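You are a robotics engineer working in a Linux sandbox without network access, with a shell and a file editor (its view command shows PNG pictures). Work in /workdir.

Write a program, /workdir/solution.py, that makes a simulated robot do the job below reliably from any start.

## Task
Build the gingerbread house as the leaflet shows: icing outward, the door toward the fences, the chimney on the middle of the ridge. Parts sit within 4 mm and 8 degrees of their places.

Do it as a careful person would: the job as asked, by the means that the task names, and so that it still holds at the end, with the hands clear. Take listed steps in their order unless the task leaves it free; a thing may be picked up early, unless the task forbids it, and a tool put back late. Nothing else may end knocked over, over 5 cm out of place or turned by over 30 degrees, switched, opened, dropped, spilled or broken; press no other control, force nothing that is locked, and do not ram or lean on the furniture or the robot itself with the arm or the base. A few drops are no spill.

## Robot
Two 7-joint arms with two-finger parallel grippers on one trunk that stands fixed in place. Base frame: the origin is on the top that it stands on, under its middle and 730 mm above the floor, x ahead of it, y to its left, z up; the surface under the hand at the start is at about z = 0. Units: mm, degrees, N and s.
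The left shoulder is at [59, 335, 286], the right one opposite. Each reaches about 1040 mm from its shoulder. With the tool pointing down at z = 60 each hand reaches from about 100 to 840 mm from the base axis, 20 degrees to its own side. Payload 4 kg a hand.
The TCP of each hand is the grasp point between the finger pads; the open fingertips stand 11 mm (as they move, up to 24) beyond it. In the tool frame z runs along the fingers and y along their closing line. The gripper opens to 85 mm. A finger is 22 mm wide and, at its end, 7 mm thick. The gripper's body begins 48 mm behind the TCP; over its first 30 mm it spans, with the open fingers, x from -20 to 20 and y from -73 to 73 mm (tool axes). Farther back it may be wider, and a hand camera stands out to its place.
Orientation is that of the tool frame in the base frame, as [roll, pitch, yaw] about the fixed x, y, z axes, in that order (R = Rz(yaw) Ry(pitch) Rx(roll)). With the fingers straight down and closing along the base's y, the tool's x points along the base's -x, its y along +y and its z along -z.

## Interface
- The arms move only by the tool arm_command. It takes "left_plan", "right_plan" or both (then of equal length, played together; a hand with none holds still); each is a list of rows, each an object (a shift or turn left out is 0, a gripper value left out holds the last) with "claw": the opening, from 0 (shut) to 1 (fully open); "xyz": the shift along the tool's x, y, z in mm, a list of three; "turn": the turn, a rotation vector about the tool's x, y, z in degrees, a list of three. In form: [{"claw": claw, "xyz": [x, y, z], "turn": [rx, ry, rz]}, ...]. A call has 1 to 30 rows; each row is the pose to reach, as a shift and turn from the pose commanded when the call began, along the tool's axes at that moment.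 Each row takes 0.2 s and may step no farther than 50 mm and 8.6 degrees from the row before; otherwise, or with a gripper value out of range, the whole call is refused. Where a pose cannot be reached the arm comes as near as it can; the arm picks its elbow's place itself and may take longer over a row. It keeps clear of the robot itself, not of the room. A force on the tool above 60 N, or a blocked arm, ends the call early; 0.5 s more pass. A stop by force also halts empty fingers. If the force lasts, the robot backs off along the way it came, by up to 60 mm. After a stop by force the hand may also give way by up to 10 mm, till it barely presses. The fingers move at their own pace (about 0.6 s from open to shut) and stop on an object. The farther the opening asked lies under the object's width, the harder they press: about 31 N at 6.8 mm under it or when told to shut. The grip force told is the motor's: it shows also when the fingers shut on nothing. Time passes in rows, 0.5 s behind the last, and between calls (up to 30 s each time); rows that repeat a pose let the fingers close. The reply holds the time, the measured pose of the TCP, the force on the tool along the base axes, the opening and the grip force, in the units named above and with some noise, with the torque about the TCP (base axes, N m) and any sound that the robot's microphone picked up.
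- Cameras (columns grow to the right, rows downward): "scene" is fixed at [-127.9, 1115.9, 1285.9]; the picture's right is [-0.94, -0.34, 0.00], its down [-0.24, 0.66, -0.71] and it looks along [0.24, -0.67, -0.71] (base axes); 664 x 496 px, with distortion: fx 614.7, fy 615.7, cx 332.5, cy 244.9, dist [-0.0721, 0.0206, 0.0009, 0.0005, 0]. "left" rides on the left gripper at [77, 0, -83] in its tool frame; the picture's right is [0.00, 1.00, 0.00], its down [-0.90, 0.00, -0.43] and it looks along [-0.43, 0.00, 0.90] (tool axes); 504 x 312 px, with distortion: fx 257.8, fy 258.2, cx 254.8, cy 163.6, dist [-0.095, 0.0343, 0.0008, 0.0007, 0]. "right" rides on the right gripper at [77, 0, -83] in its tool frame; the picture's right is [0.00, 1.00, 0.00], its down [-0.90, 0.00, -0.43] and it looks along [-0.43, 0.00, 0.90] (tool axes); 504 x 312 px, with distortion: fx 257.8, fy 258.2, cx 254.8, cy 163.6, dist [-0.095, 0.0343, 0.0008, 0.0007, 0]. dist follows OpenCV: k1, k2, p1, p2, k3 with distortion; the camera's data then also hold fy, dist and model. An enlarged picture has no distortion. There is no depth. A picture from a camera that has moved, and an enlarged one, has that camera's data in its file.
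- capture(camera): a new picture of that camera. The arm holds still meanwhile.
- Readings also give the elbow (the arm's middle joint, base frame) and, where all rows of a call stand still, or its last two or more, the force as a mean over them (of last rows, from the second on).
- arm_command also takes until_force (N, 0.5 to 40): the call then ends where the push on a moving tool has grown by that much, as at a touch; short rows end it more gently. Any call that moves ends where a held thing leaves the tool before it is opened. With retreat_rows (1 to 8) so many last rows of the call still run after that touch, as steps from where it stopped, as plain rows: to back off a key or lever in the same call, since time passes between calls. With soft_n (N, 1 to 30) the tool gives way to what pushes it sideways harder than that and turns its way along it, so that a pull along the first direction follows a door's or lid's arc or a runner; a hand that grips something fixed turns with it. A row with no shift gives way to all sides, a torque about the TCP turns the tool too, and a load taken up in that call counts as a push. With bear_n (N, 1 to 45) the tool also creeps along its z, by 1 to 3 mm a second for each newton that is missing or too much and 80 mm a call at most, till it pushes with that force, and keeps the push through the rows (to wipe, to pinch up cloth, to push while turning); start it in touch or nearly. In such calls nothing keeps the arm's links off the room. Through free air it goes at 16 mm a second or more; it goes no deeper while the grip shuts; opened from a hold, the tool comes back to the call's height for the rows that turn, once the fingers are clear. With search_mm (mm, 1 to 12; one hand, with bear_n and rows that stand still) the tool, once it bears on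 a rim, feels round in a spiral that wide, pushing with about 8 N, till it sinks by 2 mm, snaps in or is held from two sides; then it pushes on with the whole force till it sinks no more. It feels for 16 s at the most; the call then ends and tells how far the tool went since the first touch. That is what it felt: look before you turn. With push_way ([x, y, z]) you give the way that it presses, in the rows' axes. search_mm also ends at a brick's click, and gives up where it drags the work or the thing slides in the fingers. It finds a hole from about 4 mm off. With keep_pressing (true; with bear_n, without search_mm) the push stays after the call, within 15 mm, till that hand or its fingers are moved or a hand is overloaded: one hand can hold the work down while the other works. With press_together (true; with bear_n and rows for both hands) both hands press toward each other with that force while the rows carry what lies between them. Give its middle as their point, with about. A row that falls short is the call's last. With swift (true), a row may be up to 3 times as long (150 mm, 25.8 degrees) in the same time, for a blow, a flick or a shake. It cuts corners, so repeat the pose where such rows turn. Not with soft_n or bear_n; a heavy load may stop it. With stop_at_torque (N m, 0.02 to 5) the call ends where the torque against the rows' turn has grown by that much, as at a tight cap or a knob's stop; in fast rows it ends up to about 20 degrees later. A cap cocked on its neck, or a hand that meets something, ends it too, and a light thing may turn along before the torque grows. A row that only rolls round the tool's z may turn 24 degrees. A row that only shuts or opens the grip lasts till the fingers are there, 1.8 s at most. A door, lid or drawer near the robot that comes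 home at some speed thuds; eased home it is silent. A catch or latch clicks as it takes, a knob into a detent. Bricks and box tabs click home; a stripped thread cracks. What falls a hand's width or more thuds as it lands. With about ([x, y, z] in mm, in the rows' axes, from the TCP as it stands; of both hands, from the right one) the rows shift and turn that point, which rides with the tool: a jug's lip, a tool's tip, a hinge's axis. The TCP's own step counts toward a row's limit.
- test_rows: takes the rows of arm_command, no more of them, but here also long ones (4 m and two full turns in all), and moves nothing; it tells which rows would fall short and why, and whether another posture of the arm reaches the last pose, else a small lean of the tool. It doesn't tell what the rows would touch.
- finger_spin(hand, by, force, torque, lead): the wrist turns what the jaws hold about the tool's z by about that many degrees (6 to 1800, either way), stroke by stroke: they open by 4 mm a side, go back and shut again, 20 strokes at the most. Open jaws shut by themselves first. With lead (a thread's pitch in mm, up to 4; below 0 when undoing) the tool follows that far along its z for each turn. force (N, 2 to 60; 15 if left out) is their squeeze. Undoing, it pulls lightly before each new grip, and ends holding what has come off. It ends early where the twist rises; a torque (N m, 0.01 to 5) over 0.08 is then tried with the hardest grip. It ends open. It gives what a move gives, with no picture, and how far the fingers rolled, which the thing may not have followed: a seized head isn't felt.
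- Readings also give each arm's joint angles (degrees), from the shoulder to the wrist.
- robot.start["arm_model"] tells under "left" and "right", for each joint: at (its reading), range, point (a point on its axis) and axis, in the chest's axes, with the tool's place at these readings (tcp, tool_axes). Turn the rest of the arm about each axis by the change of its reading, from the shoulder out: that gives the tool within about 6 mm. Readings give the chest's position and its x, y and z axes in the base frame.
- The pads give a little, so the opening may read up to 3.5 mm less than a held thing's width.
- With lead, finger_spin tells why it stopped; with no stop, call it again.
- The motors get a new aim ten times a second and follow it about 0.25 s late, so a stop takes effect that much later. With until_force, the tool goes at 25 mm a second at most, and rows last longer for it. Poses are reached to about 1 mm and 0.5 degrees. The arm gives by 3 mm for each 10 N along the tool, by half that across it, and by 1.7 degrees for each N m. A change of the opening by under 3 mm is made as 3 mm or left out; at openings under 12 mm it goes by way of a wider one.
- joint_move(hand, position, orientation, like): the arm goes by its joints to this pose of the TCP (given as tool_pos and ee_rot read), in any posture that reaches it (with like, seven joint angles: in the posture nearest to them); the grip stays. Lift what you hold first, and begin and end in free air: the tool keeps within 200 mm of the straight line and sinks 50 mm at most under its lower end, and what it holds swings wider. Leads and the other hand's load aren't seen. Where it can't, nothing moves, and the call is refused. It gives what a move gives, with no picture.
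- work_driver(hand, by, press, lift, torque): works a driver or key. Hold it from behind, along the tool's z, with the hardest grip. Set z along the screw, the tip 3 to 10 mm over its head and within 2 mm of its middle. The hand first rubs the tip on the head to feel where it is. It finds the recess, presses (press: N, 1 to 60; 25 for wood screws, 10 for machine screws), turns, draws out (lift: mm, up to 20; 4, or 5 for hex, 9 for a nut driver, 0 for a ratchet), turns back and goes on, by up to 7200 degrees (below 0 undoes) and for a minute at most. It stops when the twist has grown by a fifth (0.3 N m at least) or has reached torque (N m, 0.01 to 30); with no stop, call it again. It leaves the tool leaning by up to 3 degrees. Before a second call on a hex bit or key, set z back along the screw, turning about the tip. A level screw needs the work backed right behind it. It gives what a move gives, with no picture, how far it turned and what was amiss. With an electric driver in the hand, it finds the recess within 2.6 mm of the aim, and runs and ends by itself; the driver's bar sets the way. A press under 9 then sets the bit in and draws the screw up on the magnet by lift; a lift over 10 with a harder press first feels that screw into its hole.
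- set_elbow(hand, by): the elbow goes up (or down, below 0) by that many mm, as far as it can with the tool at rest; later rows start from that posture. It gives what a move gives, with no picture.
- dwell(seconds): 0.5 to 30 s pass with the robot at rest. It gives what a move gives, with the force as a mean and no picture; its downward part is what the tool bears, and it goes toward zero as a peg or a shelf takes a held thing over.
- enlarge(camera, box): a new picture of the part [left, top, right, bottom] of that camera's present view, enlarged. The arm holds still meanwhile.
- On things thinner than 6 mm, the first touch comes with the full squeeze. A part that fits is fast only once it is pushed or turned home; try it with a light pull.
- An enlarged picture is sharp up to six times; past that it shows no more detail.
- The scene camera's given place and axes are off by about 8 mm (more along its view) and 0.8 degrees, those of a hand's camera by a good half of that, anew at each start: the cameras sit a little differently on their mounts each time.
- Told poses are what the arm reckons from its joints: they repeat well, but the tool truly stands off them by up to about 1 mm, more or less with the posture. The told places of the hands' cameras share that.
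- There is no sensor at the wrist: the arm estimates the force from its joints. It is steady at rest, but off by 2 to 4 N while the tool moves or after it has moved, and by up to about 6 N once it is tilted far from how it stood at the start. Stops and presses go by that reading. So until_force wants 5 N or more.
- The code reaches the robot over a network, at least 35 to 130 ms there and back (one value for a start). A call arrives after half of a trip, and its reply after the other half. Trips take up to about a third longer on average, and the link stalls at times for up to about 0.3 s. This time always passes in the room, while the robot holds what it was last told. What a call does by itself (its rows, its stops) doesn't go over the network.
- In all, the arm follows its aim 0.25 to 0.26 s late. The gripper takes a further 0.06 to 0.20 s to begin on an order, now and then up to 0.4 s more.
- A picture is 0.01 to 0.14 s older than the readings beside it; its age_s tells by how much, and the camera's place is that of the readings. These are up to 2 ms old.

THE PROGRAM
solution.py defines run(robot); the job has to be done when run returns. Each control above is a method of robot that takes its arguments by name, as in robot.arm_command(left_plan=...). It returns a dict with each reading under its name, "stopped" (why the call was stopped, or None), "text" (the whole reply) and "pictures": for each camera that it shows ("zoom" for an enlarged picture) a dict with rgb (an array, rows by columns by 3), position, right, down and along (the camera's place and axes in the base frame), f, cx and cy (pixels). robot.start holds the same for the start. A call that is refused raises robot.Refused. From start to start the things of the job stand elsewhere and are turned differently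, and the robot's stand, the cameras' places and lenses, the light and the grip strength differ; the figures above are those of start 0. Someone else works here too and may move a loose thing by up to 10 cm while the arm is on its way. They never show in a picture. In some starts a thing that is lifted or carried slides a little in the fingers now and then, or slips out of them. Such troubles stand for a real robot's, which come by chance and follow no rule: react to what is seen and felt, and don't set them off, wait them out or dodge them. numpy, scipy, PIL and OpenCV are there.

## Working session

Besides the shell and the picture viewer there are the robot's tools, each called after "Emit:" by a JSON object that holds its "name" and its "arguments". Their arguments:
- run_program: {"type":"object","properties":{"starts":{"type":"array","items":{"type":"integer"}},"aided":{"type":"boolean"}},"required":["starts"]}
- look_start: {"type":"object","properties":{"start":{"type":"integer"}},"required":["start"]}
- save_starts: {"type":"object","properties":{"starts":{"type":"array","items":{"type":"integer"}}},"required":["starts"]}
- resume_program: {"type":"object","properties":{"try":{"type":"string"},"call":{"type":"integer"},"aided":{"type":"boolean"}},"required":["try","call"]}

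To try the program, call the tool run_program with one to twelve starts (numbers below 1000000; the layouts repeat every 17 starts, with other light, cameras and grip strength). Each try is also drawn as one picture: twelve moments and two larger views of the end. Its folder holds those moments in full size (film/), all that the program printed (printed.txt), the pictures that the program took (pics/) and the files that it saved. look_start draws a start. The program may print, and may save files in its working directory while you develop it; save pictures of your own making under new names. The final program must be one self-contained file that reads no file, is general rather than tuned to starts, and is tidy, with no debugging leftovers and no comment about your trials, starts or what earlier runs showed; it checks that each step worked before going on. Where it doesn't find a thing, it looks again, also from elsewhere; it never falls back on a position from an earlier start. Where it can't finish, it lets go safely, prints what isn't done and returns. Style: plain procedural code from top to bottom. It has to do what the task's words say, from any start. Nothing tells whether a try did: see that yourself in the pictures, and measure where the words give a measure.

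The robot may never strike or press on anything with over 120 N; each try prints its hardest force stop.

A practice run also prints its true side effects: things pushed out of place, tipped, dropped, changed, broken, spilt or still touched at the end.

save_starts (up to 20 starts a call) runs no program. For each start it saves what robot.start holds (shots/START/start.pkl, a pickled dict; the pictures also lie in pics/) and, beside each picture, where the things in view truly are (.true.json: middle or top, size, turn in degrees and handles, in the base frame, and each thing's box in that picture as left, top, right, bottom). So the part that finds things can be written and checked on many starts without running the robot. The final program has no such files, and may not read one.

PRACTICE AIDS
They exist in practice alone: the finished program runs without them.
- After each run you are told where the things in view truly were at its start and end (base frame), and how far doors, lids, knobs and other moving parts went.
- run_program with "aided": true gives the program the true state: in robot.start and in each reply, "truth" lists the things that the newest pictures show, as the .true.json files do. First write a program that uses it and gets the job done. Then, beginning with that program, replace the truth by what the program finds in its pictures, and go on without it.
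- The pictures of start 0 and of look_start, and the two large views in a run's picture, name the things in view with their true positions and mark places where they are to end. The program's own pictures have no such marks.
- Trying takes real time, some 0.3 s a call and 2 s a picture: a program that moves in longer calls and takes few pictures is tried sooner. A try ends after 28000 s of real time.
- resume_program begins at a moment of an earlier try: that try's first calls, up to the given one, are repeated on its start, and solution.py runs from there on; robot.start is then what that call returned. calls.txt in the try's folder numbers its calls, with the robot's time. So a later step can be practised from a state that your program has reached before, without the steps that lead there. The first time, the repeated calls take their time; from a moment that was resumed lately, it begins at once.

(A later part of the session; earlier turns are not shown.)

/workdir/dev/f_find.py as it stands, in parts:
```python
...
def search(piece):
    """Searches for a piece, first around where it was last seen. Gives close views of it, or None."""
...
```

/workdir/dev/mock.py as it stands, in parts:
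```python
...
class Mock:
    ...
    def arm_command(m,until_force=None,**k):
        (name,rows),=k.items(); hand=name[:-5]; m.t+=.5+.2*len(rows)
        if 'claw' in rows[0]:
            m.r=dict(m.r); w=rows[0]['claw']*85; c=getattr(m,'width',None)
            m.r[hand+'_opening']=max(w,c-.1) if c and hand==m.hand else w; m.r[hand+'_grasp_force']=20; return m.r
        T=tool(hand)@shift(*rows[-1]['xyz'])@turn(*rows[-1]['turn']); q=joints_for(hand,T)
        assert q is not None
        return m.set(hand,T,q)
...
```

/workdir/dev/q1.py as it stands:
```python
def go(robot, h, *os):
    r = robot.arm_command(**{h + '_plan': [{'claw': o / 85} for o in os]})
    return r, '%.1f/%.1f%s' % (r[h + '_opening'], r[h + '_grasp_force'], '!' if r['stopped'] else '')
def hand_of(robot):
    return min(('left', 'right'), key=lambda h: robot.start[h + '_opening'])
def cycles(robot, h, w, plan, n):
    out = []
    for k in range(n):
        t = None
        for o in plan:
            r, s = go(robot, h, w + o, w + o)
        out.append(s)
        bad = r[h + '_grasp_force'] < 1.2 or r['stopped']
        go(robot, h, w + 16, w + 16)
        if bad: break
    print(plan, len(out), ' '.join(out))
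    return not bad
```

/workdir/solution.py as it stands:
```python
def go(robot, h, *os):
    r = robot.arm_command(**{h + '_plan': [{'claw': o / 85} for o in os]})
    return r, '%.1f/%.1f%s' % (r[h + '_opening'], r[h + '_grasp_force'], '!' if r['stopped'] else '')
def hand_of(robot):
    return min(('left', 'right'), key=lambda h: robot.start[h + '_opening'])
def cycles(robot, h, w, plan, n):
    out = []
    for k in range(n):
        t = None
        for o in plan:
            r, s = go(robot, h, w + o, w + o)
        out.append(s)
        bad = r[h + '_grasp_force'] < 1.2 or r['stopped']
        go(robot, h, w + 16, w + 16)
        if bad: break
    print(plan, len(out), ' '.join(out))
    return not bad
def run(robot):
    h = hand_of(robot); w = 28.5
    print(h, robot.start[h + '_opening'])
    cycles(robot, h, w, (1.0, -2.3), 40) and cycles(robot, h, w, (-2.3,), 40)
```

```bash
cd /workdir && sed -i "s/bad = r\[h + '_grasp_force'\] < 1.2 or r\['stopped'\]/bad = r[h + '_grasp_force'] < 1.2/" dev/q1.py && cat dev/q1.py - > solution.py <<'E'
def run(robot):
    h = hand_of(robot); w = 28.5
    print(h, robot.start[h + '_opening'])
    go(robot, h, 29.5, 29.5)
    r, s = go(robot, h, 26.2, 26.2); print(r['text'][:900])
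    go(robot, h, 44.5, 44.5)
    cycles(robot, h, w, (1.0, -2.3), 40) and cycles(robot, h, w, (-2.3,), 40)
E
```

```text
(no output)
```

Emit:
{"name": "resume_program", "arguments": {"try": "035_start2021", "call": 320, "aided": true}}

```text
start 2021: the program ran to its end; ended at 573 s after 12 calls; force stops 0; side effects: none; picture: runs/040_start2021/film.png
truly, at the start (base frame, mm): door gable middle [470.0, 240.0, 76.0], turned -90.0 degrees; window gable middle [472.0, -300.0, 76.0], turned -90.0 degrees; gingerbread wall middle [412.0, 230.0, 49.0], turned -90.0 degrees; gingerbread wall middle [412.0, -290.0, 49.0], turned -90.0 degrees; gingerbread fir middle [357.0, 290.0, 53.0], turned -90.0 degrees; gingerbread fir middle [357.0, -350.0, 53.0], turned -90.0 degrees; gingerbread fence middle [357.0, 180.0, 32.0], turned -90.0 degrees; gingerbread fence middle [357.0, -240.0, 32.0], turned -90.0 degrees; gingerbread roof middle [222.0, 196.0, 25.0], turned -81.0 degrees; gingerbread roof middle [267.0, -265.0, 25.0], turned 0.0 degrees; gingerbread chimney middle [231.0, 357.0, 36.0], turned 103.0 degrees; candy lamp middle [267.0, -385.0, 50.0], turned -90.0 degrees; gingerbread leaflet middle [632.0, 83.0, 133.0], turned -96.0 degrees; slotted base middle [332.0, -30.0, 23.0], turned -90.0 degrees; pastry board middle [357.0, -30.0, 13.0], turned -90.0 degrees; red t-shirt middle [669.0, -317.0, 31.0], its own corners (two of the hem, then the upper outer ends) [[646.0, -346.0, 1.0], [654.0, -283.0, 1.0], [645.0, -230.0, 1.0], [707.0, -356.0, 1.0]], the middle of its top edge [681.0, -295.0, 58.0], 20% lying open
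truly, at the end (base frame, mm): door gable middle [315.0, -31.0, 84.0], turned -90.0 degrees; gingerbread wall middle [367.0, 26.0, 57.0], turned 180.0 degrees; gingerbread fir middle [357.0, 290.0, 53.0], turned -90.0 degrees; gingerbread fence middle [357.0, 180.0, 32.0], turned -90.0 degrees; gingerbread roof middle [367.0, 14.0, 127.0], turned -89.0 degrees; gingerbread chimney middle [231.0, 357.0, 36.0], turned 104.0 degrees; candy lamp middle [267.0, -385.0, 50.0], turned -90.0 degrees; spider plant middle [590.0, 636.0, 376.0], turned -90.0 degrees; slotted base middle [332.0, -30.0, 23.0], turned -90.0 degrees; pastry board middle [357.0, -30.0, 13.0], turned -90.0 degrees; top right linen drawer middle [512.0, 704.0, 46.0], slid to 0.0 (shut 0.0, open 304.0)
truly, parts that move: top right linen drawer slides from 0 (shut) to 304 (open) mm: 0 at the start, 0 to 0 on the way, 0 at the end
right 44.4
t: 561.7
left_tool_pos: [445.5, 329.9, 513.6]
left_ee_rot: [-151.6, -10.2, -72.0]
left_ft_force: [0.7, -1.2, -1.0]
left_mean force: [0.47, -1.17, -1.09]
left_torque: [0.14, 0.19, 0.12]
left_opening: 85.1
left_grasp_force: 0.1
left_joint angles: [1.9, -10.1, 1.8, 85.1, 0.3, 75.0, 69.2]
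left_elbow: [-13.0, 338.0, 699.9]
right_tool_pos: [230.8, 357.7, 55.7]
right_ee_rot: [179.9, 0.1, -76.4]
right_ft_force: [0.6, 2.0, 0.8]
right_mean force: [0.71, 1.93, 0.79]
right_torque: [-0.2, 0.08, 0.2]
right_opening: 27.6
right_grasp_force: 3.0
right_joint angles: [76.0, 71.3, 0.5, 28.8, -0.6, 79.8, -152.1]
right_elbow: [162.1, 55.1, 421.1]
right joints allow a turn about the tool's z of: [30.0, -340.0]
chest position: [-0.1, -0.1, 285.8]
chest axes: [[1.0, 0.0, 0.0], [0.0, 1.0, 0.0], [0.0, 0.0, 1.0]]
stopped in row 2 (right hand): the held thing left the tool; the commanded pose is now the measured one
(1.0, -2.3) 3 27.6/4.5 26.0/36.1 26.0/0.1
```

```bash
cd /workdir && cat > dev/q2.py <<'E'
import numpy as np
def tell(r, h, t):
    return '%.1f/%.1f%s(%.1f)' % (r[h + '_opening'], r[h + '_grasp_force'], '!' if r['stopped'] else '', r['t'] - t)
N = {'t': 0}
def go(robot, h, *os, **k):
    r = robot.arm_command(**{h + '_plan': [dict({'claw': o / 85}, **k) for o in os]})
    s = tell(r, h, N['t']); N['t'] = r['t']
    return r, s
def wait(robot, h, s):
    r = robot.dwell(seconds=s)
    s = tell(r, h, N['t']); N['t'] = r['t']
    return r, s
def hand_of(robot):
    N['t'] = robot.start['t']
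    return min(('left', 'right'), key=lambda h: robot.start[h + '_opening'])
E
cat dev/q2.py - > solution.py <<'E'
def run(robot):
    h = hand_of(robot); w = 28.5
    wait(robot, h, 1)
    for k in range(24):
        r, a = go(robot, h, w - 2.3, w - 2.3)
        r, b = wait(robot, h, .5)
        r, c = wait(robot, h, 10)
        print('%.1f' % (w - 2.3), a, b, c)
        if r[h + '_grasp_force'] < 1.5: w -= 1.5
        go(robot, h, w + 16, w + 16)
E
```

```text
(no output)
```

Emit:
{"name": "resume_program", "arguments": {"try": "035_start2021", "call": 320, "aided": true}}

```text
start 2021: the program ran to its end; ended at 902 s after 97 calls; force stops 0; side effects: none; picture: runs/041_start2021/film.png
truly, at the start (base frame, mm): door gable middle [470.0, 240.0, 76.0], turned -90.0 degrees; window gable middle [472.0, -300.0, 76.0], turned -90.0 degrees; gingerbread wall middle [412.0, 230.0, 49.0], turned -90.0 degrees; gingerbread wall middle [412.0, -290.0, 49.0], turned -90.0 degrees; gingerbread fir middle [357.0, 290.0, 53.0], turned -90.0 degrees; gingerbread fir middle [357.0, -350.0, 53.0], turned -90.0 degrees; gingerbread fence middle [357.0, 180.0, 32.0], turned -90.0 degrees; gingerbread fence middle [357.0, -240.0, 32.0], turned -90.0 degrees; gingerbread roof middle [222.0, 196.0, 25.0], turned -81.0 degrees; gingerbread roof middle [267.0, -265.0, 25.0], turned 0.0 degrees; gingerbread chimney middle [231.0, 357.0, 36.0], turned 103.0 degrees; candy lamp middle [267.0, -385.0, 50.0], turned -90.0 degrees; gingerbread leaflet middle [632.0, 83.0, 133.0], turned -96.0 degrees; slotted base middle [332.0, -30.0, 23.0], turned -90.0 degrees; pastry board middle [357.0, -30.0, 13.0], turned -90.0 degrees; red t-shirt middle [669.0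, -317.0, 31.0], its own corners (two of the hem, then the upper outer ends) [[646.0, -346.0, 1.0], [654.0, -283.0, 1.0], [645.0, -230.0, 1.0], [707.0, -356.0, 1.0]], the middle of its top edge [681.0, -295.0, 58.0], 20% lying open
truly, at the end (base frame, mm): door gable middle [315.0, -30.0, 84.0], turned -90.0 degrees; gingerbread wall middle [367.0, 26.0, 57.0], turned 180.0 degrees; gingerbread fir middle [357.0, 290.0, 53.0], turned -90.0 degrees; gingerbread fence middle [357.0, 180.0, 32.0], turned -90.0 degrees; gingerbread roof middle [367.0, 14.0, 127.0], turned -90.0 degrees; gingerbread chimney middle [231.0, 356.0, 36.0], turned 104.0 degrees; candy lamp middle [267.0, -385.0, 50.0], turned -90.0 degrees; spider plant middle [590.0, 636.0, 376.0], turned -90.0 degrees; slotted base middle [332.0, -30.0, 23.0], turned -90.0 degrees; pastry board middle [357.0, -30.0, 13.0], turned -90.0 degrees; top right linen drawer middle [512.0, 704.0, 46.0], slid to 0.0 (shut 0.0, open 304.0)
truly, parts that move: top right linen drawer slides from 0 (shut) to 304 (open) mm: 0 at the start, 0 to 0 on the way, 0 at the end
26.2 24.4/28.1(1.4) 26.0/0.5(1.1) 26.0/0.3(10.5)
24.7 25.5/1.8(1.2) 25.5/1.4(1.1) 25.5/1.7(10.6)
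24.7 25.5/3.1(1.4) 25.5/2.7(1.1) 25.5/2.8(10.6)
24.7 25.5/1.6(1.3) 25.5/1.5(1.1) 25.5/1.5(10.6)
24.7 25.5/2.6(1.2) 25.5/3.0(1.1) 25.5/3.1(10.5)
24.7 25.5/0.8(1.2) 25.5/0.9(1.1) 25.5/1.6(10.6)
24.7 25.5/2.4(1.2) 25.5/3.1(1.1) 25.5/2.3(10.6)
24.7 25.5/1.2(1.4) 25.5/0.8(1.0) 25.5/1.8(10.6)
24.7 25.5/2.9(1.2) 25.5/3.1(1.1) 25.5/2.6(10.6)
24.7 25.5/1.1(1.4) 25.5/1.7(1.1) 25.5/1.0(10.6)
23.2 24.8/9.4(1.6) 24.8/9.5(1.0) 24.8/8.7(10.6)
23.2 25.3/5.8(1.2) 25.3/6.2(1.1) 25.3/5.6(10.5)
23.2 24.8/8.6(1.2) 24.8/8.8(1.1) 24.8/9.1(10.6)
23.2 25.3/6.3(1.4) 25.3/5.7(1.1) 25.3/5.7(10.6)
23.2 24.8/8.1(1.6) 24.8/8.0(1.0) 24.8/8.0(10.6)
23.2 24.8/8.4(1.2) 24.8/8.2(1.1) 24.8/8.5(10.5)
23.2 25.3/6.0(1.7) 25.3/6.0(1.1) 25.3/5.7(10.6)
23.2 24.8/8.3(1.2) 24.8/8.5(1.1) 24.8/8.1(10.5)
23.2 24.8/9.5(1.4) 24.8/9.2(1.1) 24.8/9.2(10.6)
23.2 25.3/5.9(1.1) 25.3/6.3(1.1) 25.3/6.4(10.6)
23.2 25.3/8.4(1.2) 25.3/7.7(1.0) 24.8/8.1(10.6)
23.2 24.8/7.8(1.2) 24.8/8.0(1.1) 24.8/8.3(10.5)
23.2 24.8/9.3(1.2) 24.8/9.1(1.1) 24.8/8.7(10.6)
23.2 25.3/5.3(1.3) 25.3/5.5(1.1) 25.3/5.9(10.6)
```

```bash
cd /workdir && cat > dev/sqstat.py <<'E'
import glob, re, collections
st = collections.defaultdict(lambda: [0, 0, []])
for f in sorted(glob.glob('runs/0[23]*/log.txt')):
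    name = None
    for l in open(f):
        m = re.search(r'== (.*) call', l)
        if m: name = m.group(1).split()[-1]
        m = re.search(r'squeeze (\w+) ([\d.]+) aside \S+ (.*)', l)
        if m:
            steps = [tuple(map(float, re.split('[:/]', s))) for s in m.group(3).split()]
            k = (name, m.group(2)); st[k][0] += 1
            if any(s[2] > 12 for s in steps) or len(steps) > 2: st[k][1] += 1; st[k][2].append(f[5:18] + ' ' + m.group(3))
for k, v in sorted(st.items()):
    print(k, v[:2])
    if k[0] != 'chimney':
        for s in v[2]: print('      ', s[:170])
E
python3 dev/sqstat.py; ls runs/*/sq.pkl 2>/dev/null; grep -h "left the tool" runs/03[26]*/log.txt | wc -l
```

```text
('chimney', '26.0') [13, 1]
('chimney', '28.5') [18, 2]
('chimney', '32.0') [1, 1]
('chimney', '34.5') [14, 0]
('chimney', '47') [16, 10]
('fence', '7') [60, 6]
       028_start90/l 6.2:7.2/0.1 6.0:6.8/1.7 6.0:6.8/3.8
       028_start97/l 6.2:5.2/27.9 6.0:6.0/0.1 6.0:6.0/0.0 5.8:6.0/0.0 5.6:6.0/0.0 5.3:5.2/4.6
       029_start187/ 6.2:7.1/0.7 6.0:6.8/1.0 6.0:6.8/3.0
       032_start221/ 6.2:6.7/0.4 6.0:6.7/1.9 6.0:6.7/3.5
       036_start2016 6.2:6.1/19.6 6.0:6.4/0.4 6.0:6.4/0.0 5.8:6.1/1.9 5.6:6.4/0.3 5.3:6.1/3.7
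       036_start3014 6.2:6.4/20.1 6.0:6.8/1.4 6.0:6.4/3.1
('fir', '7') [60, 7]
       028_start182/ 6.2:6.9/0.1 6.0:6.9/2.0 6.0:6.9/3.7
       028_start194/ 6.2:6.6/0.2 6.0:6.6/1.5 6.0:6.6/2.3
       029_start186/ 6.2:6.9/0.6 6.0:6.9/1.9 6.0:6.9/2.4
       029_start73/l 6.2:6.8/0.4 6.0:6.8/1.7 6.0:6.8/2.0 5.8:6.8/2.9
       032_start192/ 6.2:6.7/0.2 6.0:6.7/1.8 6.0:6.7/3.2
       036_start2016 6.2:6.7/0.3 6.0:6.7/1.6 6.0:6.7/3.0
       036_start3014 6.2:7.2/0.1 6.0:6.8/1.3 6.0:6.8/2.6
('gable', '7') [70, 13]
       028_start121/ 6.2:7.1/0.1 6.0:6.8/1.2 6.0:6.8/3.0
       028_start121/ 6.2:7.1/0.1 6.0:6.8/2.0 6.0:6.8/4.1
       028_start170/ 6.2:7.2/0.1 6.0:6.8/1.9 6.0:6.8/3.4
       028_start184/ 6.2:7.2/0.1 6.0:6.8/1.4 6.0:6.8/3.0
       028_start73/l 6.2:6.8/0.3 6.0:6.8/1.7 6.0:6.8/2.6
       029_start186/ 6.2:7.1/0.0 6.0:6.9/1.6 6.0:6.9/3.0
       029_start187/ 6.2:7.1/0.3 6.0:6.8/1.5 6.0:6.8/3.2
       029_start209/ 6.2:7.2/0.1 6.0:6.8/1.6 6.0:6.8/2.8
       029_start73/l 6.2:7.2/0.3 6.0:6.8/1.2 6.0:6.8/2.7
       032_start221/ 6.2:6.7/0.1 6.0:6.7/2.0 6.0:6.7/3.4
       036_start2016 6.2:7.2/0.1 6.0:6.7/1.3 6.0:6.7/2.9
       036_start2021 6.2:7.1/0.4 6.0:6.9/2.0 6.0:6.9/4.1
       036_start3009 6.2:7.2/0.1 6.0:6.8/2.0 6.0:6.8/4.0
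('lamp', '17') [30, 0]
('roof', '21') [72, 0]
('wall', '7') [68, 10]
       028_start73/l 6.2:7.2/0.1 6.0:6.8/0.6 6.0:6.8/2.1
       029_start187/ 6.2:6.8/0.0 6.0:6.8/1.8 6.0:6.8/3.0
       029_start203/ 6.2:7.1/0.3 6.0:6.8/1.8 6.0:6.8/3.1
       029_start209/ 6.2:6.8/0.6 6.0:6.8/1.7 6.0:6.8/3.5
       029_start73/l 6.2:7.2/0.2 6.0:6.8/1.4 6.0:6.8/2.4
       032_start192/ 6.2:6.1/21.9 6.0:6.4/0.9 6.0:6.4/0.2 5.8:6.1/3.3
       032_start209/ 6.2:7.2/0.1 6.0:6.8/1.8 6.0:6.8/3.0
       032_start244/ 6.2:7.2/0.0 6.0:6.8/1.2 6.0:6.8/3.0
       036_start3014 6.2:7.2/0.6 6.0:6.8/1.9 6.0:6.8/3.0
       036_start3014 6.2:6.8/0.3 6.0:6.8/1.8 6.0:6.8/2.4
runs/025_start21/sq.pkl
runs/025_start3/sq.pkl
runs/025_start46/sq.pkl
runs/025_start60/sq.pkl
runs/025_start97/sq.pkl
13
```

```bash
cd /workdir && cat dev/q2.py - > solution.py <<'E'
def run(robot):
    h = hand_of(robot); w = 28.5
    for under, n in ((3.2, 30), (2.9, 25), (1.5, 20), (2.6, 20), (2.3, 20)):
        out = []
        for k in range(n):
            r, a = go(robot, h, w - under, w - under)
            out.append(a[:a.index('(')])
            go(robot, h, w + 16, w + 16)
            bad = r[h + '_grasp_force'] > 14 or r[h + '_opening'] < 26.3
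            if bad: break
        print(under, *out)
        if bad: break
E
```

```text
(no output)
```

Emit:
{"name": "resume_program", "arguments": {"try": "035_start2021", "call": 320, "aided": true}}

```text
start 2021: the program ran to its end; ended at 701 s after 106 calls; force stops 0; side effects: none; picture: runs/042_start2021/film.png
truly, at the start (base frame, mm): door gable middle [470.0, 240.0, 76.0], turned -90.0 degrees; window gable middle [472.0, -300.0, 76.0], turned -90.0 degrees; gingerbread wall middle [412.0, 230.0, 49.0], turned -90.0 degrees; gingerbread wall middle [412.0, -290.0, 49.0], turned -90.0 degrees; gingerbread fir middle [357.0, 290.0, 53.0], turned -90.0 degrees; gingerbread fir middle [357.0, -350.0, 53.0], turned -90.0 degrees; gingerbread fence middle [357.0, 180.0, 32.0], turned -90.0 degrees; gingerbread fence middle [357.0, -240.0, 32.0], turned -90.0 degrees; gingerbread roof middle [222.0, 196.0, 25.0], turned -81.0 degrees; gingerbread roof middle [267.0, -265.0, 25.0], turned 0.0 degrees; gingerbread chimney middle [231.0, 357.0, 36.0], turned 103.0 degrees; candy lamp middle [267.0, -385.0, 50.0], turned -90.0 degrees; gingerbread leaflet middle [632.0, 83.0, 133.0], turned -96.0 degrees; slotted base middle [332.0, -30.0, 23.0], turned -90.0 degrees; pastry board middle [357.0, -30.0, 13.0], turned -90.0 degrees; red t-shirt middle [669.0, -317.0, 31.0], its own corners (two of the hem, then the upper outer ends) [[646.0, -346.0, 1.0], [654.0, -283.0, 1.0], [645.0, -230.0, 1.0], [707.0, -356.0, 1.0]], the middle of its top edge [681.0, -295.0, 58.0], 20% lying open
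truly, at the end (base frame, mm): door gable middle [315.0, -30.0, 84.0], turned -90.0 degrees; gingerbread wall middle [367.0, 26.0, 57.0], turned 180.0 degrees; gingerbread fir middle [357.0, 290.0, 53.0], turned -90.0 degrees; gingerbread fence middle [357.0, 180.0, 32.0], turned -90.0 degrees; gingerbread roof middle [367.0, 14.0, 127.0], turned -90.0 degrees; gingerbread chimney middle [232.0, 357.0, 36.0], turned 104.0 degrees; candy lamp middle [267.0, -385.0, 50.0], turned -90.0 degrees; spider plant middle [590.0, 636.0, 376.0], turned -90.0 degrees; slotted base middle [332.0, -30.0, 23.0], turned -90.0 degrees; pastry board middle [357.0, -30.0, 13.0], turned -90.0 degrees; top right linen drawer middle [512.0, 704.0, 46.0], slid to 0.0 (shut 0.0, open 304.0)
truly, parts that move: top right linen drawer slides from 0 (shut) to 304 (open) mm: 0 at the start, 0 to 0 on the way, 0 at the end
3.2 27.1/10.6 27.6/6.5 27.1/7.6 27.1/9.2 27.1/8.1 27.1/8.7 27.1/9.3 27.1/8.4 27.1/8.4 27.1/8.7 27.1/8.8 27.1/8.8 27.1/8.4 27.1/8.2 27.1/9.5 27.1/8.7 27.1/9.2 27.1/8.8 27.1/8.1 27.1/8.3 27.1/9.2 27.1/8.1 27.1/8.8 27.1/8.6 27.1/8.7 27.1/9.1 27.1/7.7 27.1/9.2 27.1/7.7 27.1/7.9
2.9 27.6/5.6 27.1/8.1 27.1/8.2 27.6/6.0 27.1/8.8 27.6/5.5 27.1/8.5 27.6/5.1 27.1/9.3 27.6/6.2 27.1/8.3 27.6/5.4 27.1/7.5 27.1/8.4 27.6/5.9 27.1/8.5 27.6/6.2 27.1/8.7 27.6/5.1 27.1/8.1 27.6/5.3 27.1/7.7 26.5/32.3
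```

```bash
cd /workdir && ls runs | tail -3 && cat > dev/q3.py <<'E'
def trial(robot, h, w, name, close, n):
    out = []
    for k in range(n):
        r, a = close()
        out.append(a[:a.index('(')])
        r2, b = wait(robot, h, .5)
        bad = max(r[h + '_grasp_force'], r2[h + '_grasp_force']) > 16 or r2[h + '_grasp_force'] < 1
        go(robot, h, w + 16, w + 16)
        if bad: out.append(b); break
    print(name, k + 1, *out[:8], '...', *out[8:][-5:], 'stops', sum('!' in o for o in out))
    return not bad
E
cat dev/q2.py dev/q3.py - > solution.py <<'E'
def run(robot):
    h = hand_of(robot); w = 28.5
    sign = [1]
    def shifted(u):
        sign[0] *= -1
        rows = [{'claw': (w - u) / 85, 'xyz': [0.1 * sign[0] * k, 0, 0]} for k in (1, 2, 3, 4)]
        r = robot.arm_command(**{h + '_plan': rows})
        s = tell(r, h, N['t']); N['t'] = r['t']
        return r, s
    (trial(robot, h, w, 'shifted 2.3', lambda: shifted(2.3), 40)
     and trial(robot, h, w, 'one row 2.3', lambda: go(robot, h, w - 2.3), 40))
E
```

```text
040_start2021
041_start2021
042_start2021
```

Emit:
{"name": "resume_program", "arguments": {"try": "035_start2021", "call": 320, "aided": true}}

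```text
start 2021: the program ran to its end; ended at 563 s after 3 calls; force stops 0; side effects: none; picture: runs/043_start2021/film.png
truly, at the start (base frame, mm): door gable middle [470.0, 240.0, 76.0], turned -90.0 degrees; window gable middle [472.0, -300.0, 76.0], turned -90.0 degrees; gingerbread wall middle [412.0, 230.0, 49.0], turned -90.0 degrees; gingerbread wall middle [412.0, -290.0, 49.0], turned -90.0 degrees; gingerbread fir middle [357.0, 290.0, 53.0], turned -90.0 degrees; gingerbread fir middle [357.0, -350.0, 53.0], turned -90.0 degrees; gingerbread fence middle [357.0, 180.0, 32.0], turned -90.0 degrees; gingerbread fence middle [357.0, -240.0, 32.0], turned -90.0 degrees; gingerbread roof middle [222.0, 196.0, 25.0], turned -81.0 degrees; gingerbread roof middle [267.0, -265.0, 25.0], turned 0.0 degrees; gingerbread chimney middle [231.0, 357.0, 36.0], turned 103.0 degrees; candy lamp middle [267.0, -385.0, 50.0], turned -90.0 degrees; gingerbread leaflet middle [632.0, 83.0, 133.0], turned -96.0 degrees; slotted base middle [332.0, -30.0, 23.0], turned -90.0 degrees; pastry board middle [357.0, -30.0, 13.0], turned -90.0 degrees; red t-shirt middle [669.0, -317.0, 31.0], its own corners (two of the hem, then the upper outer ends) [[646.0, -346.0, 1.0], [654.0, -283.0, 1.0], [645.0, -230.0, 1.0], [707.0, -356.0, 1.0]], the middle of its top edge [681.0, -295.0, 58.0], 20% lying open
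truly, at the end (base frame, mm): door gable middle [315.0, -31.0, 84.0], turned -90.0 degrees; gingerbread wall middle [367.0, 26.0, 57.0], turned 180.0 degrees; gingerbread fir middle [357.0, 290.0, 53.0], turned -90.0 degrees; gingerbread fence middle [357.0, 180.0, 32.0], turned -90.0 degrees; gingerbread roof middle [367.0, 14.0, 127.0], turned -89.0 degrees; gingerbread chimney middle [231.0, 357.0, 36.0], turned 104.0 degrees; candy lamp middle [267.0, -385.0, 50.0], turned -90.0 degrees; spider plant middle [590.0, 636.0, 376.0], turned -90.0 degrees; slotted base middle [332.0, -30.0, 23.0], turned -90.0 degrees; pastry board middle [357.0, -30.0, 13.0], turned -90.0 degrees; top right linen drawer middle [512.0, 704.0, 46.0], slid to 0.0 (shut 0.0, open 304.0)
truly, parts that move: top right linen drawer slides from 0 (shut) to 304 (open) mm: 0 at the start, 0 to 0 on the way, 0 at the end
shifted 2.3 1 26.0/0.1! 26.0/0.2(1.1) ... stops 1
```

```bash
cd /workdir && cat dev/q2.py dev/q3.py - > solution.py <<'E'
def run(robot):
    h = hand_of(robot); w = 28.5
    for u, n in ((3.7, 70), (4.1, 30), (3.3, 3), (4.6, 4), (3.3, 3), (5.2, 3), (3.3, 3), (6, 2), (3.3, 3), (7, 2), (3.3, 3)):
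        trial(robot, h, w, u, lambda: go(robot, h, w - u, w - u), n)
E
```

```text
(no output)
```

Emit:
{"name": "resume_program", "arguments": {"try": "035_start2021", "call": 320, "aided": true}}

```text
start 2021: the program ran to its end; ended at 1018 s after 366 calls; force stops 0; side effects: none; picture: runs/044_start2021/film.png
truly, at the start (base frame, mm): door gable middle [470.0, 240.0, 76.0], turned -90.0 degrees; window gable middle [472.0, -300.0, 76.0], turned -90.0 degrees; gingerbread wall middle [412.0, 230.0, 49.0], turned -90.0 degrees; gingerbread wall middle [412.0, -290.0, 49.0], turned -90.0 degrees; gingerbread fir middle [357.0, 290.0, 53.0], turned -90.0 degrees; gingerbread fir middle [357.0, -350.0, 53.0], turned -90.0 degrees; gingerbread fence middle [357.0, 180.0, 32.0], turned -90.0 degrees; gingerbread fence middle [357.0, -240.0, 32.0], turned -90.0 degrees; gingerbread roof middle [222.0, 196.0, 25.0], turned -81.0 degrees; gingerbread roof middle [267.0, -265.0, 25.0], turned 0.0 degrees; gingerbread chimney middle [231.0, 357.0, 36.0], turned 103.0 degrees; candy lamp middle [267.0, -385.0, 50.0], turned -90.0 degrees; gingerbread leaflet middle [632.0, 83.0, 133.0], turned -96.0 degrees; slotted base middle [332.0, -30.0, 23.0], turned -90.0 degrees; pastry board middle [357.0, -30.0, 13.0], turned -90.0 degrees; red t-shirt middle [669.0, -317.0, 31.0], its own corners (two of the hem, then the upper outer ends) [[646.0, -346.0, 1.0], [654.0, -283.0, 1.0], [645.0, -230.0, 1.0], [707.0, -356.0, 1.0]], the middle of its top edge [681.0, -295.0, 58.0], 20% lying open
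truly, at the end (base frame, mm): door gable middle [315.0, -30.0, 84.0], turned -90.0 degrees; gingerbread wall middle [367.0, 26.0, 57.0], turned 180.0 degrees; gingerbread fir middle [357.0, 290.0, 53.0], turned -90.0 degrees; gingerbread fence middle [357.0, 180.0, 32.0], turned -90.0 degrees; gingerbread roof middle [367.0, 14.0, 127.0], turned -90.0 degrees; gingerbread chimney middle [231.0, 356.0, 36.0], turned 104.0 degrees; candy lamp middle [267.0, -385.0, 50.0], turned -90.0 degrees; spider plant middle [590.0, 636.0, 376.0], turned -90.0 degrees; slotted base middle [332.0, -30.0, 23.0], turned -90.0 degrees; pastry board middle [357.0, -30.0, 13.0], turned -90.0 degrees; top right linen drawer middle [512.0, 704.0, 46.0], slid to 0.0 (shut 0.0, open 304.0)
truly, parts that move: top right linen drawer slides from 0 (shut) to 304 (open) mm: 0 at the start, 0 to 0 on the way, 0 at the end
3.7 70 27.1/9.3 27.1/8.8 27.1/8.5 27.1/8.6 27.1/10.5 27.1/10.7 26.9/11.4 27.1/11.3 ... 27.1/8.5 27.1/8.5 27.1/10.8 26.9/15.8 27.1/9.0 stops 0
4.1 30 26.9/12.9 27.1/11.4 27.1/11.2 27.1/11.1 27.1/11.1 27.1/11.1 27.1/11.7 27.1/11.2 ... 27.1/11.5 27.1/11.3 27.1/11.2 27.1/11.0 27.1/11.4 stops 0
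3.3 3 27.1/9.1 27.1/8.8 27.1/9.4 ... stops 0
4.6 4 26.9/14.4 26.9/14.4 26.9/14.5 26.9/14.3 ... stops 0
3.3 3 27.1/7.6 27.1/7.8 27.1/8.8 ... stops 0
5.2 1 26.9/17.3 26.9/16.8(1.1) ... stops 0
3.3 3 27.1/8.3 27.1/10.4 27.1/9.1 ... stops 0
6 1 26.9/19.0 26.9/19.2(1.0) ... stops 0
3.3 3 27.1/10.4 27.1/9.7 27.1/10.2 ... stops 0
7 1 26.0/22.2 26.0/22.3(1.1) ... stops 0
3.3 3 26.9/5.5 26.9/8.5 27.1/5.6 ... stops 0
```

```bash
cd /workdir && python3 - <<'E'
import glob, re, collections, numpy as np
st = collections.defaultdict(list)
for f in sorted(glob.glob('runs/0[23]*/log.txt')):
    name = None
    for l in open(f):
        m = re.search(r'== (.*) call', l)
        if m: name = m.group(1).split()[-1]
        m = re.search(r'squeeze (\w+) ([\d.]+) aside \S+ (.*)', l)
        if m:
            s = tuple(map(float, re.split('[:/]', m.group(3).split()[0])))
            st[name, m.group(2)].append((s[1] - s[0], s[2]))
for k, v in sorted(st.items()):
    v = np.array(v); print(k, len(v), 'gap', np.percentile(v[:, 0], [0, 10, 50, 90, 100]).round(1), 'F', np.percentile(v[:, 1], [0, 10, 50, 90, 100]).round(1))
E
grep -l "left the tool" runs/0[23]*/log.txt | wc -l
for f in runs/02[89]*/log.txt runs/03*/log.txt; do awk -v f=$f '/== /{n=$3" "$4} /left the tool/{print substr(f,6,13), n, $1, $2, $3}' $f; done | head -50
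```

```text
('chimney', '26.0') 13 gap [-0.2  0.6  1.5  1.5  1.5] F [0.8 3.2 4.3 6.8 7. ]
('chimney', '28.5') 18 gap [-0.2  0.5  1.6  2.3  2.6] F [0.1 2.2 4.  5.9 6.5]
('chimney', '32.0') 1 gap [0.8 0.8 0.8 0.8 0.8] F [0.2 0.2 0.2 0.2 0.2]
('chimney', '34.5') 14 gap [1.5 1.7 1.9 2.2 2.2] F [3.7 3.8 4.9 7.1 7.2]
('chimney', '47') 16 gap [-0.4 -0.1  1.1  1.4  1.8] F [0.1 0.1 1.6 3.6 4.6]
('fence', '7') 60 gap [-1.   0.5  0.6  0.7  1. ] F [ 0.   0.2  2.2  4.  27.9]
('fir', '7') 60 gap [0.4 0.5 0.6 0.7 1. ] F [0.  0.2 2.8 4.2 4.9]
('gable', '7') 70 gap [0.4 0.5 0.6 1.  1.1] F [0.  0.1 1.8 4.1 5.2]
('lamp', '17') 30 gap [2.6 2.7 2.8 2.8 2.8] F [ 4.   5.6  7.1  8.8 10.3]
('roof', '21') 72 gap [1.8 1.9 2.  2.4 2.5] F [ 4.3  5.4  6.8  9.4 10.1]
('wall', '7') 68 gap [-0.1  0.5  0.6  1.   1.1] F [ 0.   0.2  2.5  4.2 21.9]
16
028_start169/ left roof 388 #226 joint_move
028_start169/ chimney call 560 #325 arm_command
029_start197/ chimney call 520 #311 arm_command
032_start169/ chimney call 552 #319 arm_command
032_start169/ chimney call 601 #343 arm_command
032_start169/ chimney call 649 #364 arm_command
032_start169/ chimney call 652 #366 arm_command
032_start169/ chimney call 655 #368 arm_command
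032_start221/ chimney call 540 #302 arm_command
032_start226/ chimney call 556 #299 arm_command
032_start244/ left roof 474 #263 arm_command
032_start244/ right roof 564 #319 joint_move
036_start2021 right roof 453 #264 joint_move
036_start3014 chimney call 548 #313 arm_command
036_start3025 chimney call 520 #302 arm_command
036_start3025 chimney call 531 #310 arm_command
```

```bash
cd /workdir && sed -n 135,167p dev/d_arm.py; grep -n "dent" dev/[a-f]_*.py
```

```text
dev/f_find.py:104:        T, share, count = fit(kind, T @ piece['dent'], views, solids, slack, about=about)
dev/f_find.py:107:            best = T @ inv(piece['dent']), sure
```

```bash
cd /workdir && cat dev/q2.py dev/q3.py - > solution.py <<'E'
def run(robot):
    h = hand_of(robot); w = 47
    for u, n in ((4.3, 80), (3.8, 40), (5, 5), (6, 3), (7, 3), (4.3, 3)):
        trial(robot, h, w, u, lambda: go(robot, h, w - u, w - u), n)
E
sed -n '/== chimney/,/== left fir/p' runs/032_start169/log.txt | cut -c1-170 | head -40
```

```text
 483 == chimney call 286 real 586
 500   confirm True v[121, 122] n1 sure 0.89 moved [ 0.9  0.7 -2.1 -0.6 -0.6 -0.8] true [185, 427, 17] yaw 155 tilt 88 err [-0.  -0.1 -0.3]
 500   grip left w 26.0 lean 120 yaw -25
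 517   still True v123 [-0.1  0.1  0.   0.1  0.2  0.1] true [185, 427, 17] yaw 155 tilt 88 err [-0.1 -0.1 -0.3]
 522   still True v124 [-0.1  0.1  0.1  0.4  0.1  0.1] true [185, 427, 17] yaw 155 tilt 88 err [-0.2  0.  -0.3]
 523   squeeze True 26.0 aside 0.2>0.2 23.7:24.9/6.6
 525   HANDOVER chimney call 304
 536     held v[125, 126] n1 sure 0.75 moved [-0.   1.   0.   0.6 -0.4  0.3] | goal [ 20.5 -92.3  45.5  64.9  12.4 -23.5] true [387, -94, 202] yaw -138 tilt 65 err [-0.3 
 545     held v[127, 128] n1 sure 0.84 moved [ 0.   1.3 -1.9  1.   1.2  0.2] | goal [ 21.2 -90.1  45.8  66.2  13.1 -22.7] true [387, -94, 202] yaw -138 tilt 65 err [ 0.6 
 551   squeeze True 34.5 aside 0.0>0.6 32.2:34.4/7.2
 552   #319 arm_command ['stopped in row 1 (right hand): the held thing left the tool; the commanded pose is now the measured one']
 553   HITCH it slipped out of the fingers
 570   likely chimney ['1.52 [ 329 -133   15]', '1.35 [415 -27  49]', '0.42 [518 -42  54]', '0.34 [ 535 -140   46]']
 589   confirm True v[133, 134] n8 sure 0.42 moved [-15.5   0.1  15.6 -10.3   8.9 -76.4] true [331, -127, 40] yaw -156 tilt 151 err [-0.2 -0.4  0.1]
 589   grip right w 26.0 lean 140 yaw -11
 596   still True v135 [ 0.1 -0.1 -0.2 -0.2 -0.2 -0.2] true [331, -127, 40] yaw -156 tilt 151 err [-0.2 -0.4  0.3]
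 600   still True v136 [-0.1  0.1 -0.2 -0.  -0.2  0.4] true [327, -132, 40] yaw -152 tilt 143 err [3.8 4.4 0.6]
 601   squeeze True 26.0 aside -0.0>1.1 23.7:23.5/3.1
 601   #343 arm_command ['stopped in row 3 (right hand): the held thing left the tool; the commanded pose is now the measured one']
 602   HITCH it slipped out of the fingers
 609   likely chimney ['2.44 [ 315 -135   23]', '0.46 [ 477 -213   47]', '0.28 [ 188 -262   18]', '0.24 [473 -81  50]']
 622   confirm True v[141, 142] n8 sure 0.44 moved [-1.8 -0.1 -2.3  0.7  5.2  1.4] true [315, -133, 38] yaw -146 tilt 126 err [-3.8  5.4 -8.8]
 622   grip right w 32.0 lean 130 yaw -57
 643   still True v143 [-0.1  0.1 -0.2  0.2  0.5  0.2] true [315, -133, 38] yaw -146 tilt 126 err [-3.8  5.3 -8.6]
 646   still True v144 [-0.2  0.   0.   0.3  0.3  0.3] true [315, -133, 38] yaw -146 tilt 126 err [-3.7  5.4 -8.6]
 649   #364 arm_command ['stopped in row 2 (right hand): the held thing left the tool; the commanded pose is now the measured one']
 652   #366 arm_command ['stopped in row 2 (right hand): the held thing left the tool; the commanded pose is now the measured one']
 655   #368 arm_command ['stopped in row 2 (right hand): the held thing left the tool; the commanded pose is now the measured one']
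 663   squeeze True 32.0 aside 0.5>0.2 29.7:30.5/0.2 29.1:30.0/3.0 28.5:32.5/0.0 27.8:28.0/0.0 27.0:28.8/6.5
 666   HANDOVER chimney call 373
 682     held v[145, 146] n21 sure 0.41 moved [-0.1  0.3  6.9 -1.  40.6  0.1] | goal [-11.3 140.6  49.6 -29.5 -13.5 -80.9] true [357, 167, 206] yaw 6 tilt 24 err [ 1.5  4
 685   HITCH no free way for the left hand
 685   HANDOVER chimney call 380
 695     held v[147, 148] n21 sure 0.50 moved [-5.1  1.8 -8.4  2.2  9.3  0.7] | goal [ -40.6 -188.7  -35.6  -34.2    6.7  -59. ] true [334, -162, 129] yaw 26 tilt 36 err 
 712     held v[149, 150] n1 sure 0.87 moved [ 1.8 -1.7 -3.  -1.1 -2.1  0.1] | goal [ -42.1 -192.1  -36.9  -36.3    5.4  -58.3] true [334, -162, 129] yaw 26 tilt 36 err [
 718   squeeze True 28.5 aside -0.2>-0.2 26.2:28.3/6.5
 723     held v[151, 152] n1 sure 0.83 moved [ 0.4 -0.1  0.3 -0.1 -0.5  0.4] | goal [ -41.8 -192.4  -36.5  -36.5    5.1  -57.7] true [334, -162, 129] yaw 26 tilt 36 err [
 734     held v[153, 154] n1 sure 0.86 moved [-1.  -1.  -0.5 -0.6  0.2  0.1] | goal [-0.4 -1.1 30.5 -0.6  0.1  0.2] true [367, 20, 201] yaw 90 tilt 0 err [-0.6 -0.9 -0.6]
 738     held v[155, 156] n1 sure 0.84 moved [-0.   0.1 -0.2  0.3  0.2  0.4] | goal [-0.3  0.1  7.   0.2  0.2  0.6] true [367, 20, 177] yaw 90 tilt 0 err [-0.4 -0.1 -0.1]
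 738   lined True [-0.3  0.1 -0.   0.2  0.2  0.6]
```

Emit:
{"name": "resume_program", "arguments": {"try": "036_start3025", "call": 301, "aided": true}}

```text
start 3025: the program ran to its end; ended at 572 s after 39 calls; force stops 0; side effects: ginger chimney broken; picture: runs/045_start3025/film.png
truly, at the start (base frame, mm): door gable middle [470.0, 290.0, 76.0], turned -90.0 degrees; window gable middle [472.0, -250.0, 76.0], turned -90.0 degrees; gingerbread wall middle [412.0, 280.0, 49.0], turned -90.0 degrees; gingerbread wall middle [412.0, -240.0, 49.0], turned -90.0 degrees; gingerbread fir middle [357.0, 340.0, 53.0], turned -90.0 degrees; gingerbread fir middle [357.0, -300.0, 53.0], turned -90.0 degrees; gingerbread fence middle [357.0, 230.0, 32.0], turned -90.0 degrees; gingerbread fence middle [357.0, -190.0, 32.0], turned -90.0 degrees; gingerbread roof middle [237.0, 287.0, 25.0], turned 40.0 degrees; gingerbread roof middle [204.0, -209.0, 24.0], turned 168.0 degrees; gingerbread chimney middle [185.0, 427.0, 17.0], turned 155.0 degrees; candy lamp middle [267.0, -335.0, 50.0], turned -90.0 degrees; red t-shirt middle [669.0, -267.0, 31.0], its own corners (two of the hem, then the upper outer ends) [[646.0, -296.0, 1.0], [654.0, -233.0, 1.0], [645.0, -180.0, 1.0], [707.0, -306.0, 1.0]], the middle of its top edge [681.0, -245.0, 58.0], 20% lying open; gingerbread leaflet middle [642.0, 61.0, 133.0], turned -81.0 degrees; slotted base middle [332.0, 20.0, 23.0], turned -90.0 degrees; pastry board middle [357.0, 20.0, 13.0], turned -90.0 degrees
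truly, at the end (base frame, mm): door gable middle [315.0, 20.0, 84.0], turned -90.0 degrees; window gable middle [417.0, 20.0, 84.0], turned 90.0 degrees; gingerbread wall middle [367.0, 76.0, 57.0], turned 180.0 degrees; gingerbread wall middle [368.0, -36.0, 57.0], turned 0.0 degrees; gingerbread fir middle [357.0, 340.0, 53.0], turned -90.0 degrees; gingerbread fir middle [357.0, -300.0, 53.0], turned -90.0 degrees; gingerbread fence middle [357.0, 230.0, 32.0], turned -90.0 degrees; gingerbread fence middle [357.0, -190.0, 32.0], turned -90.0 degrees; gingerbread roof middle [368.0, 64.0, 127.0], turned 90.0 degrees; gingerbread roof middle [367.0, -24.0, 127.0], turned -90.0 degrees; gingerbread chimney middle [184.0, 427.0, 17.0], turned 154.0 degrees; candy lamp middle [267.0, -335.0, 50.0], turned -90.0 degrees; slotted base middle [332.0, 20.0, 23.0], turned -90.0 degrees
truly, parts that move: top right linen drawer slides from 0 (shut) to 304 (open) mm: 0 at the start, 0 to 0 on the way, 0 at the end
4.3 4 44.6/8.6 44.3/11.0 44.6/7.8 44.3/0.1 44.3/0.1(1.1) ... stops 0
3.8 1 43.6/0.1 43.6/0.2(1.2) ... stops 0
5 1 42.5/0.1 42.5/0.1(1.1) ... stops 0
6 3 41.8/3.0 42.1/1.8 41.8/2.6 ... stops 0
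7 3 40.7/7.0 40.7/7.1 40.7/6.4 ... stops 0
4.3 1 42.5/0.2 42.5/0.5(1.1) ... stops 0
```

```bash
cd /workdir && cat > dev/q4.py <<'E'
def many(robot, h, w, u, n, back=16):
    out = []
    for k in range(n):
        r, a = go(robot, h, w - u, w - u)
        out.append((r[h + '_opening'], r[h + '_grasp_force'], bool(r['stopped'])))
        go(robot, h, w + back, w + back)
        if r[h + '_grasp_force'] > 21 or (u > 3 and r[h + '_grasp_force'] < 2): break
    o = np.array(out, float)
    print('u', u, 'n', len(o), 'stops', int(o[:, 2].sum()), ' '.join('%.1f:%dx%.1f-%.1f' % (v, (o[:, 0] == v).sum(), o[o[:, 0] == v, 1].min(), o[o[:, 0] == v, 1].max()) for v in np.unique(o[:, 0])), 'last', out[-3:])
    return len(o) == n
E
cat dev/q2.py dev/q4.py - > solution.py <<'E'
def run(robot):
    h = hand_of(robot); w = 47
    for u, n in ((1.3, 30), (1.7, 30), (5.4, 80), (6.2, 20)):
        if not many(robot, h, w, u, n): break
E
```

```text
(no output)
```

Emit:
{"name": "resume_program", "arguments": {"try": "036_start3025", "call": 301, "aided": true}}

```text
start 3025: the program ran to its end; ended at 959 s after 298 calls; force stops 0; side effects: none; picture: runs/046_start3025/film.png
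truly, at the start (base frame, mm): door gable middle [470.0, 290.0, 76.0], turned -90.0 degrees; window gable middle [472.0, -250.0, 76.0], turned -90.0 degrees; gingerbread wall middle [412.0, 280.0, 49.0], turned -90.0 degrees; gingerbread wall middle [412.0, -240.0, 49.0], turned -90.0 degrees; gingerbread fir middle [357.0, 340.0, 53.0], turned -90.0 degrees; gingerbread fir middle [357.0, -300.0, 53.0], turned -90.0 degrees; gingerbread fence middle [357.0, 230.0, 32.0], turned -90.0 degrees; gingerbread fence middle [357.0, -190.0, 32.0], turned -90.0 degrees; gingerbread roof middle [237.0, 287.0, 25.0], turned 40.0 degrees; gingerbread roof middle [204.0, -209.0, 24.0], turned 168.0 degrees; gingerbread chimney middle [185.0, 427.0, 17.0], turned 155.0 degrees; candy lamp middle [267.0, -335.0, 50.0], turned -90.0 degrees; red t-shirt middle [669.0, -267.0, 31.0], its own corners (two of the hem, then the upper outer ends) [[646.0, -296.0, 1.0], [654.0, -233.0, 1.0], [645.0, -180.0, 1.0], [707.0, -306.0, 1.0]], the middle of its top edge [681.0, -245.0, 58.0], 20% lying open; gingerbread leaflet middle [642.0, 61.0, 133.0], turned -81.0 degrees; slotted base middle [332.0, 20.0, 23.0], turned -90.0 degrees; pastry board middle [357.0, 20.0, 13.0], turned -90.0 degrees
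truly, at the end (base frame, mm): door gable middle [315.0, 20.0, 84.0], turned -90.0 degrees; window gable middle [417.0, 20.0, 84.0], turned 90.0 degrees; gingerbread fir middle [357.0, 340.0, 53.0], turned -90.0 degrees; gingerbread fir middle [357.0, -300.0, 53.0], turned -90.0 degrees; gingerbread fence middle [357.0, 230.0, 32.0], turned -90.0 degrees; gingerbread fence middle [357.0, -190.0, 32.0], turned -90.0 degrees; gingerbread roof middle [368.0, 64.0, 127.0], turned 90.0 degrees; gingerbread roof middle [367.0, -24.0, 127.0], turned -90.0 degrees; gingerbread chimney middle [175.0, 406.0, 17.0], turned 174.0 degrees; candy lamp middle [267.0, -335.0, 50.0], turned -90.0 degrees; slotted base middle [332.0, 20.0, 23.0], turned -90.0 degrees
u 1.3 n 30 stops 0 46.1:10x1.4-2.7 46.4:19x0.4-1.8 46.8:1x0.8-0.8 last [(46.4, 1.1, False), (46.8, 0.8, False), (46.1, 2.3, False)]
u 1.7 n 30 stops 0 46.1:15x2.1-2.9 46.4:15x1.1-2.0 last [(46.1, 2.6, False), (46.4, 1.5, False), (46.1, 2.8, False)]
u 5.4 n 80 stops 0 43.9:70x9.8-14.4 44.3:10x10.7-12.8 last [(43.9, 11.0, False), (44.3, 10.8, False), (44.3, 11.5, False)]
u 6.2 n 9 stops 0 40.7:1x0.1-0.1 43.6:7x10.9-14.7 43.9:1x14.1-14.1 last [(43.6, 11.9, False), (43.6, 12.0, False), (40.7, 0.1, False)]
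```

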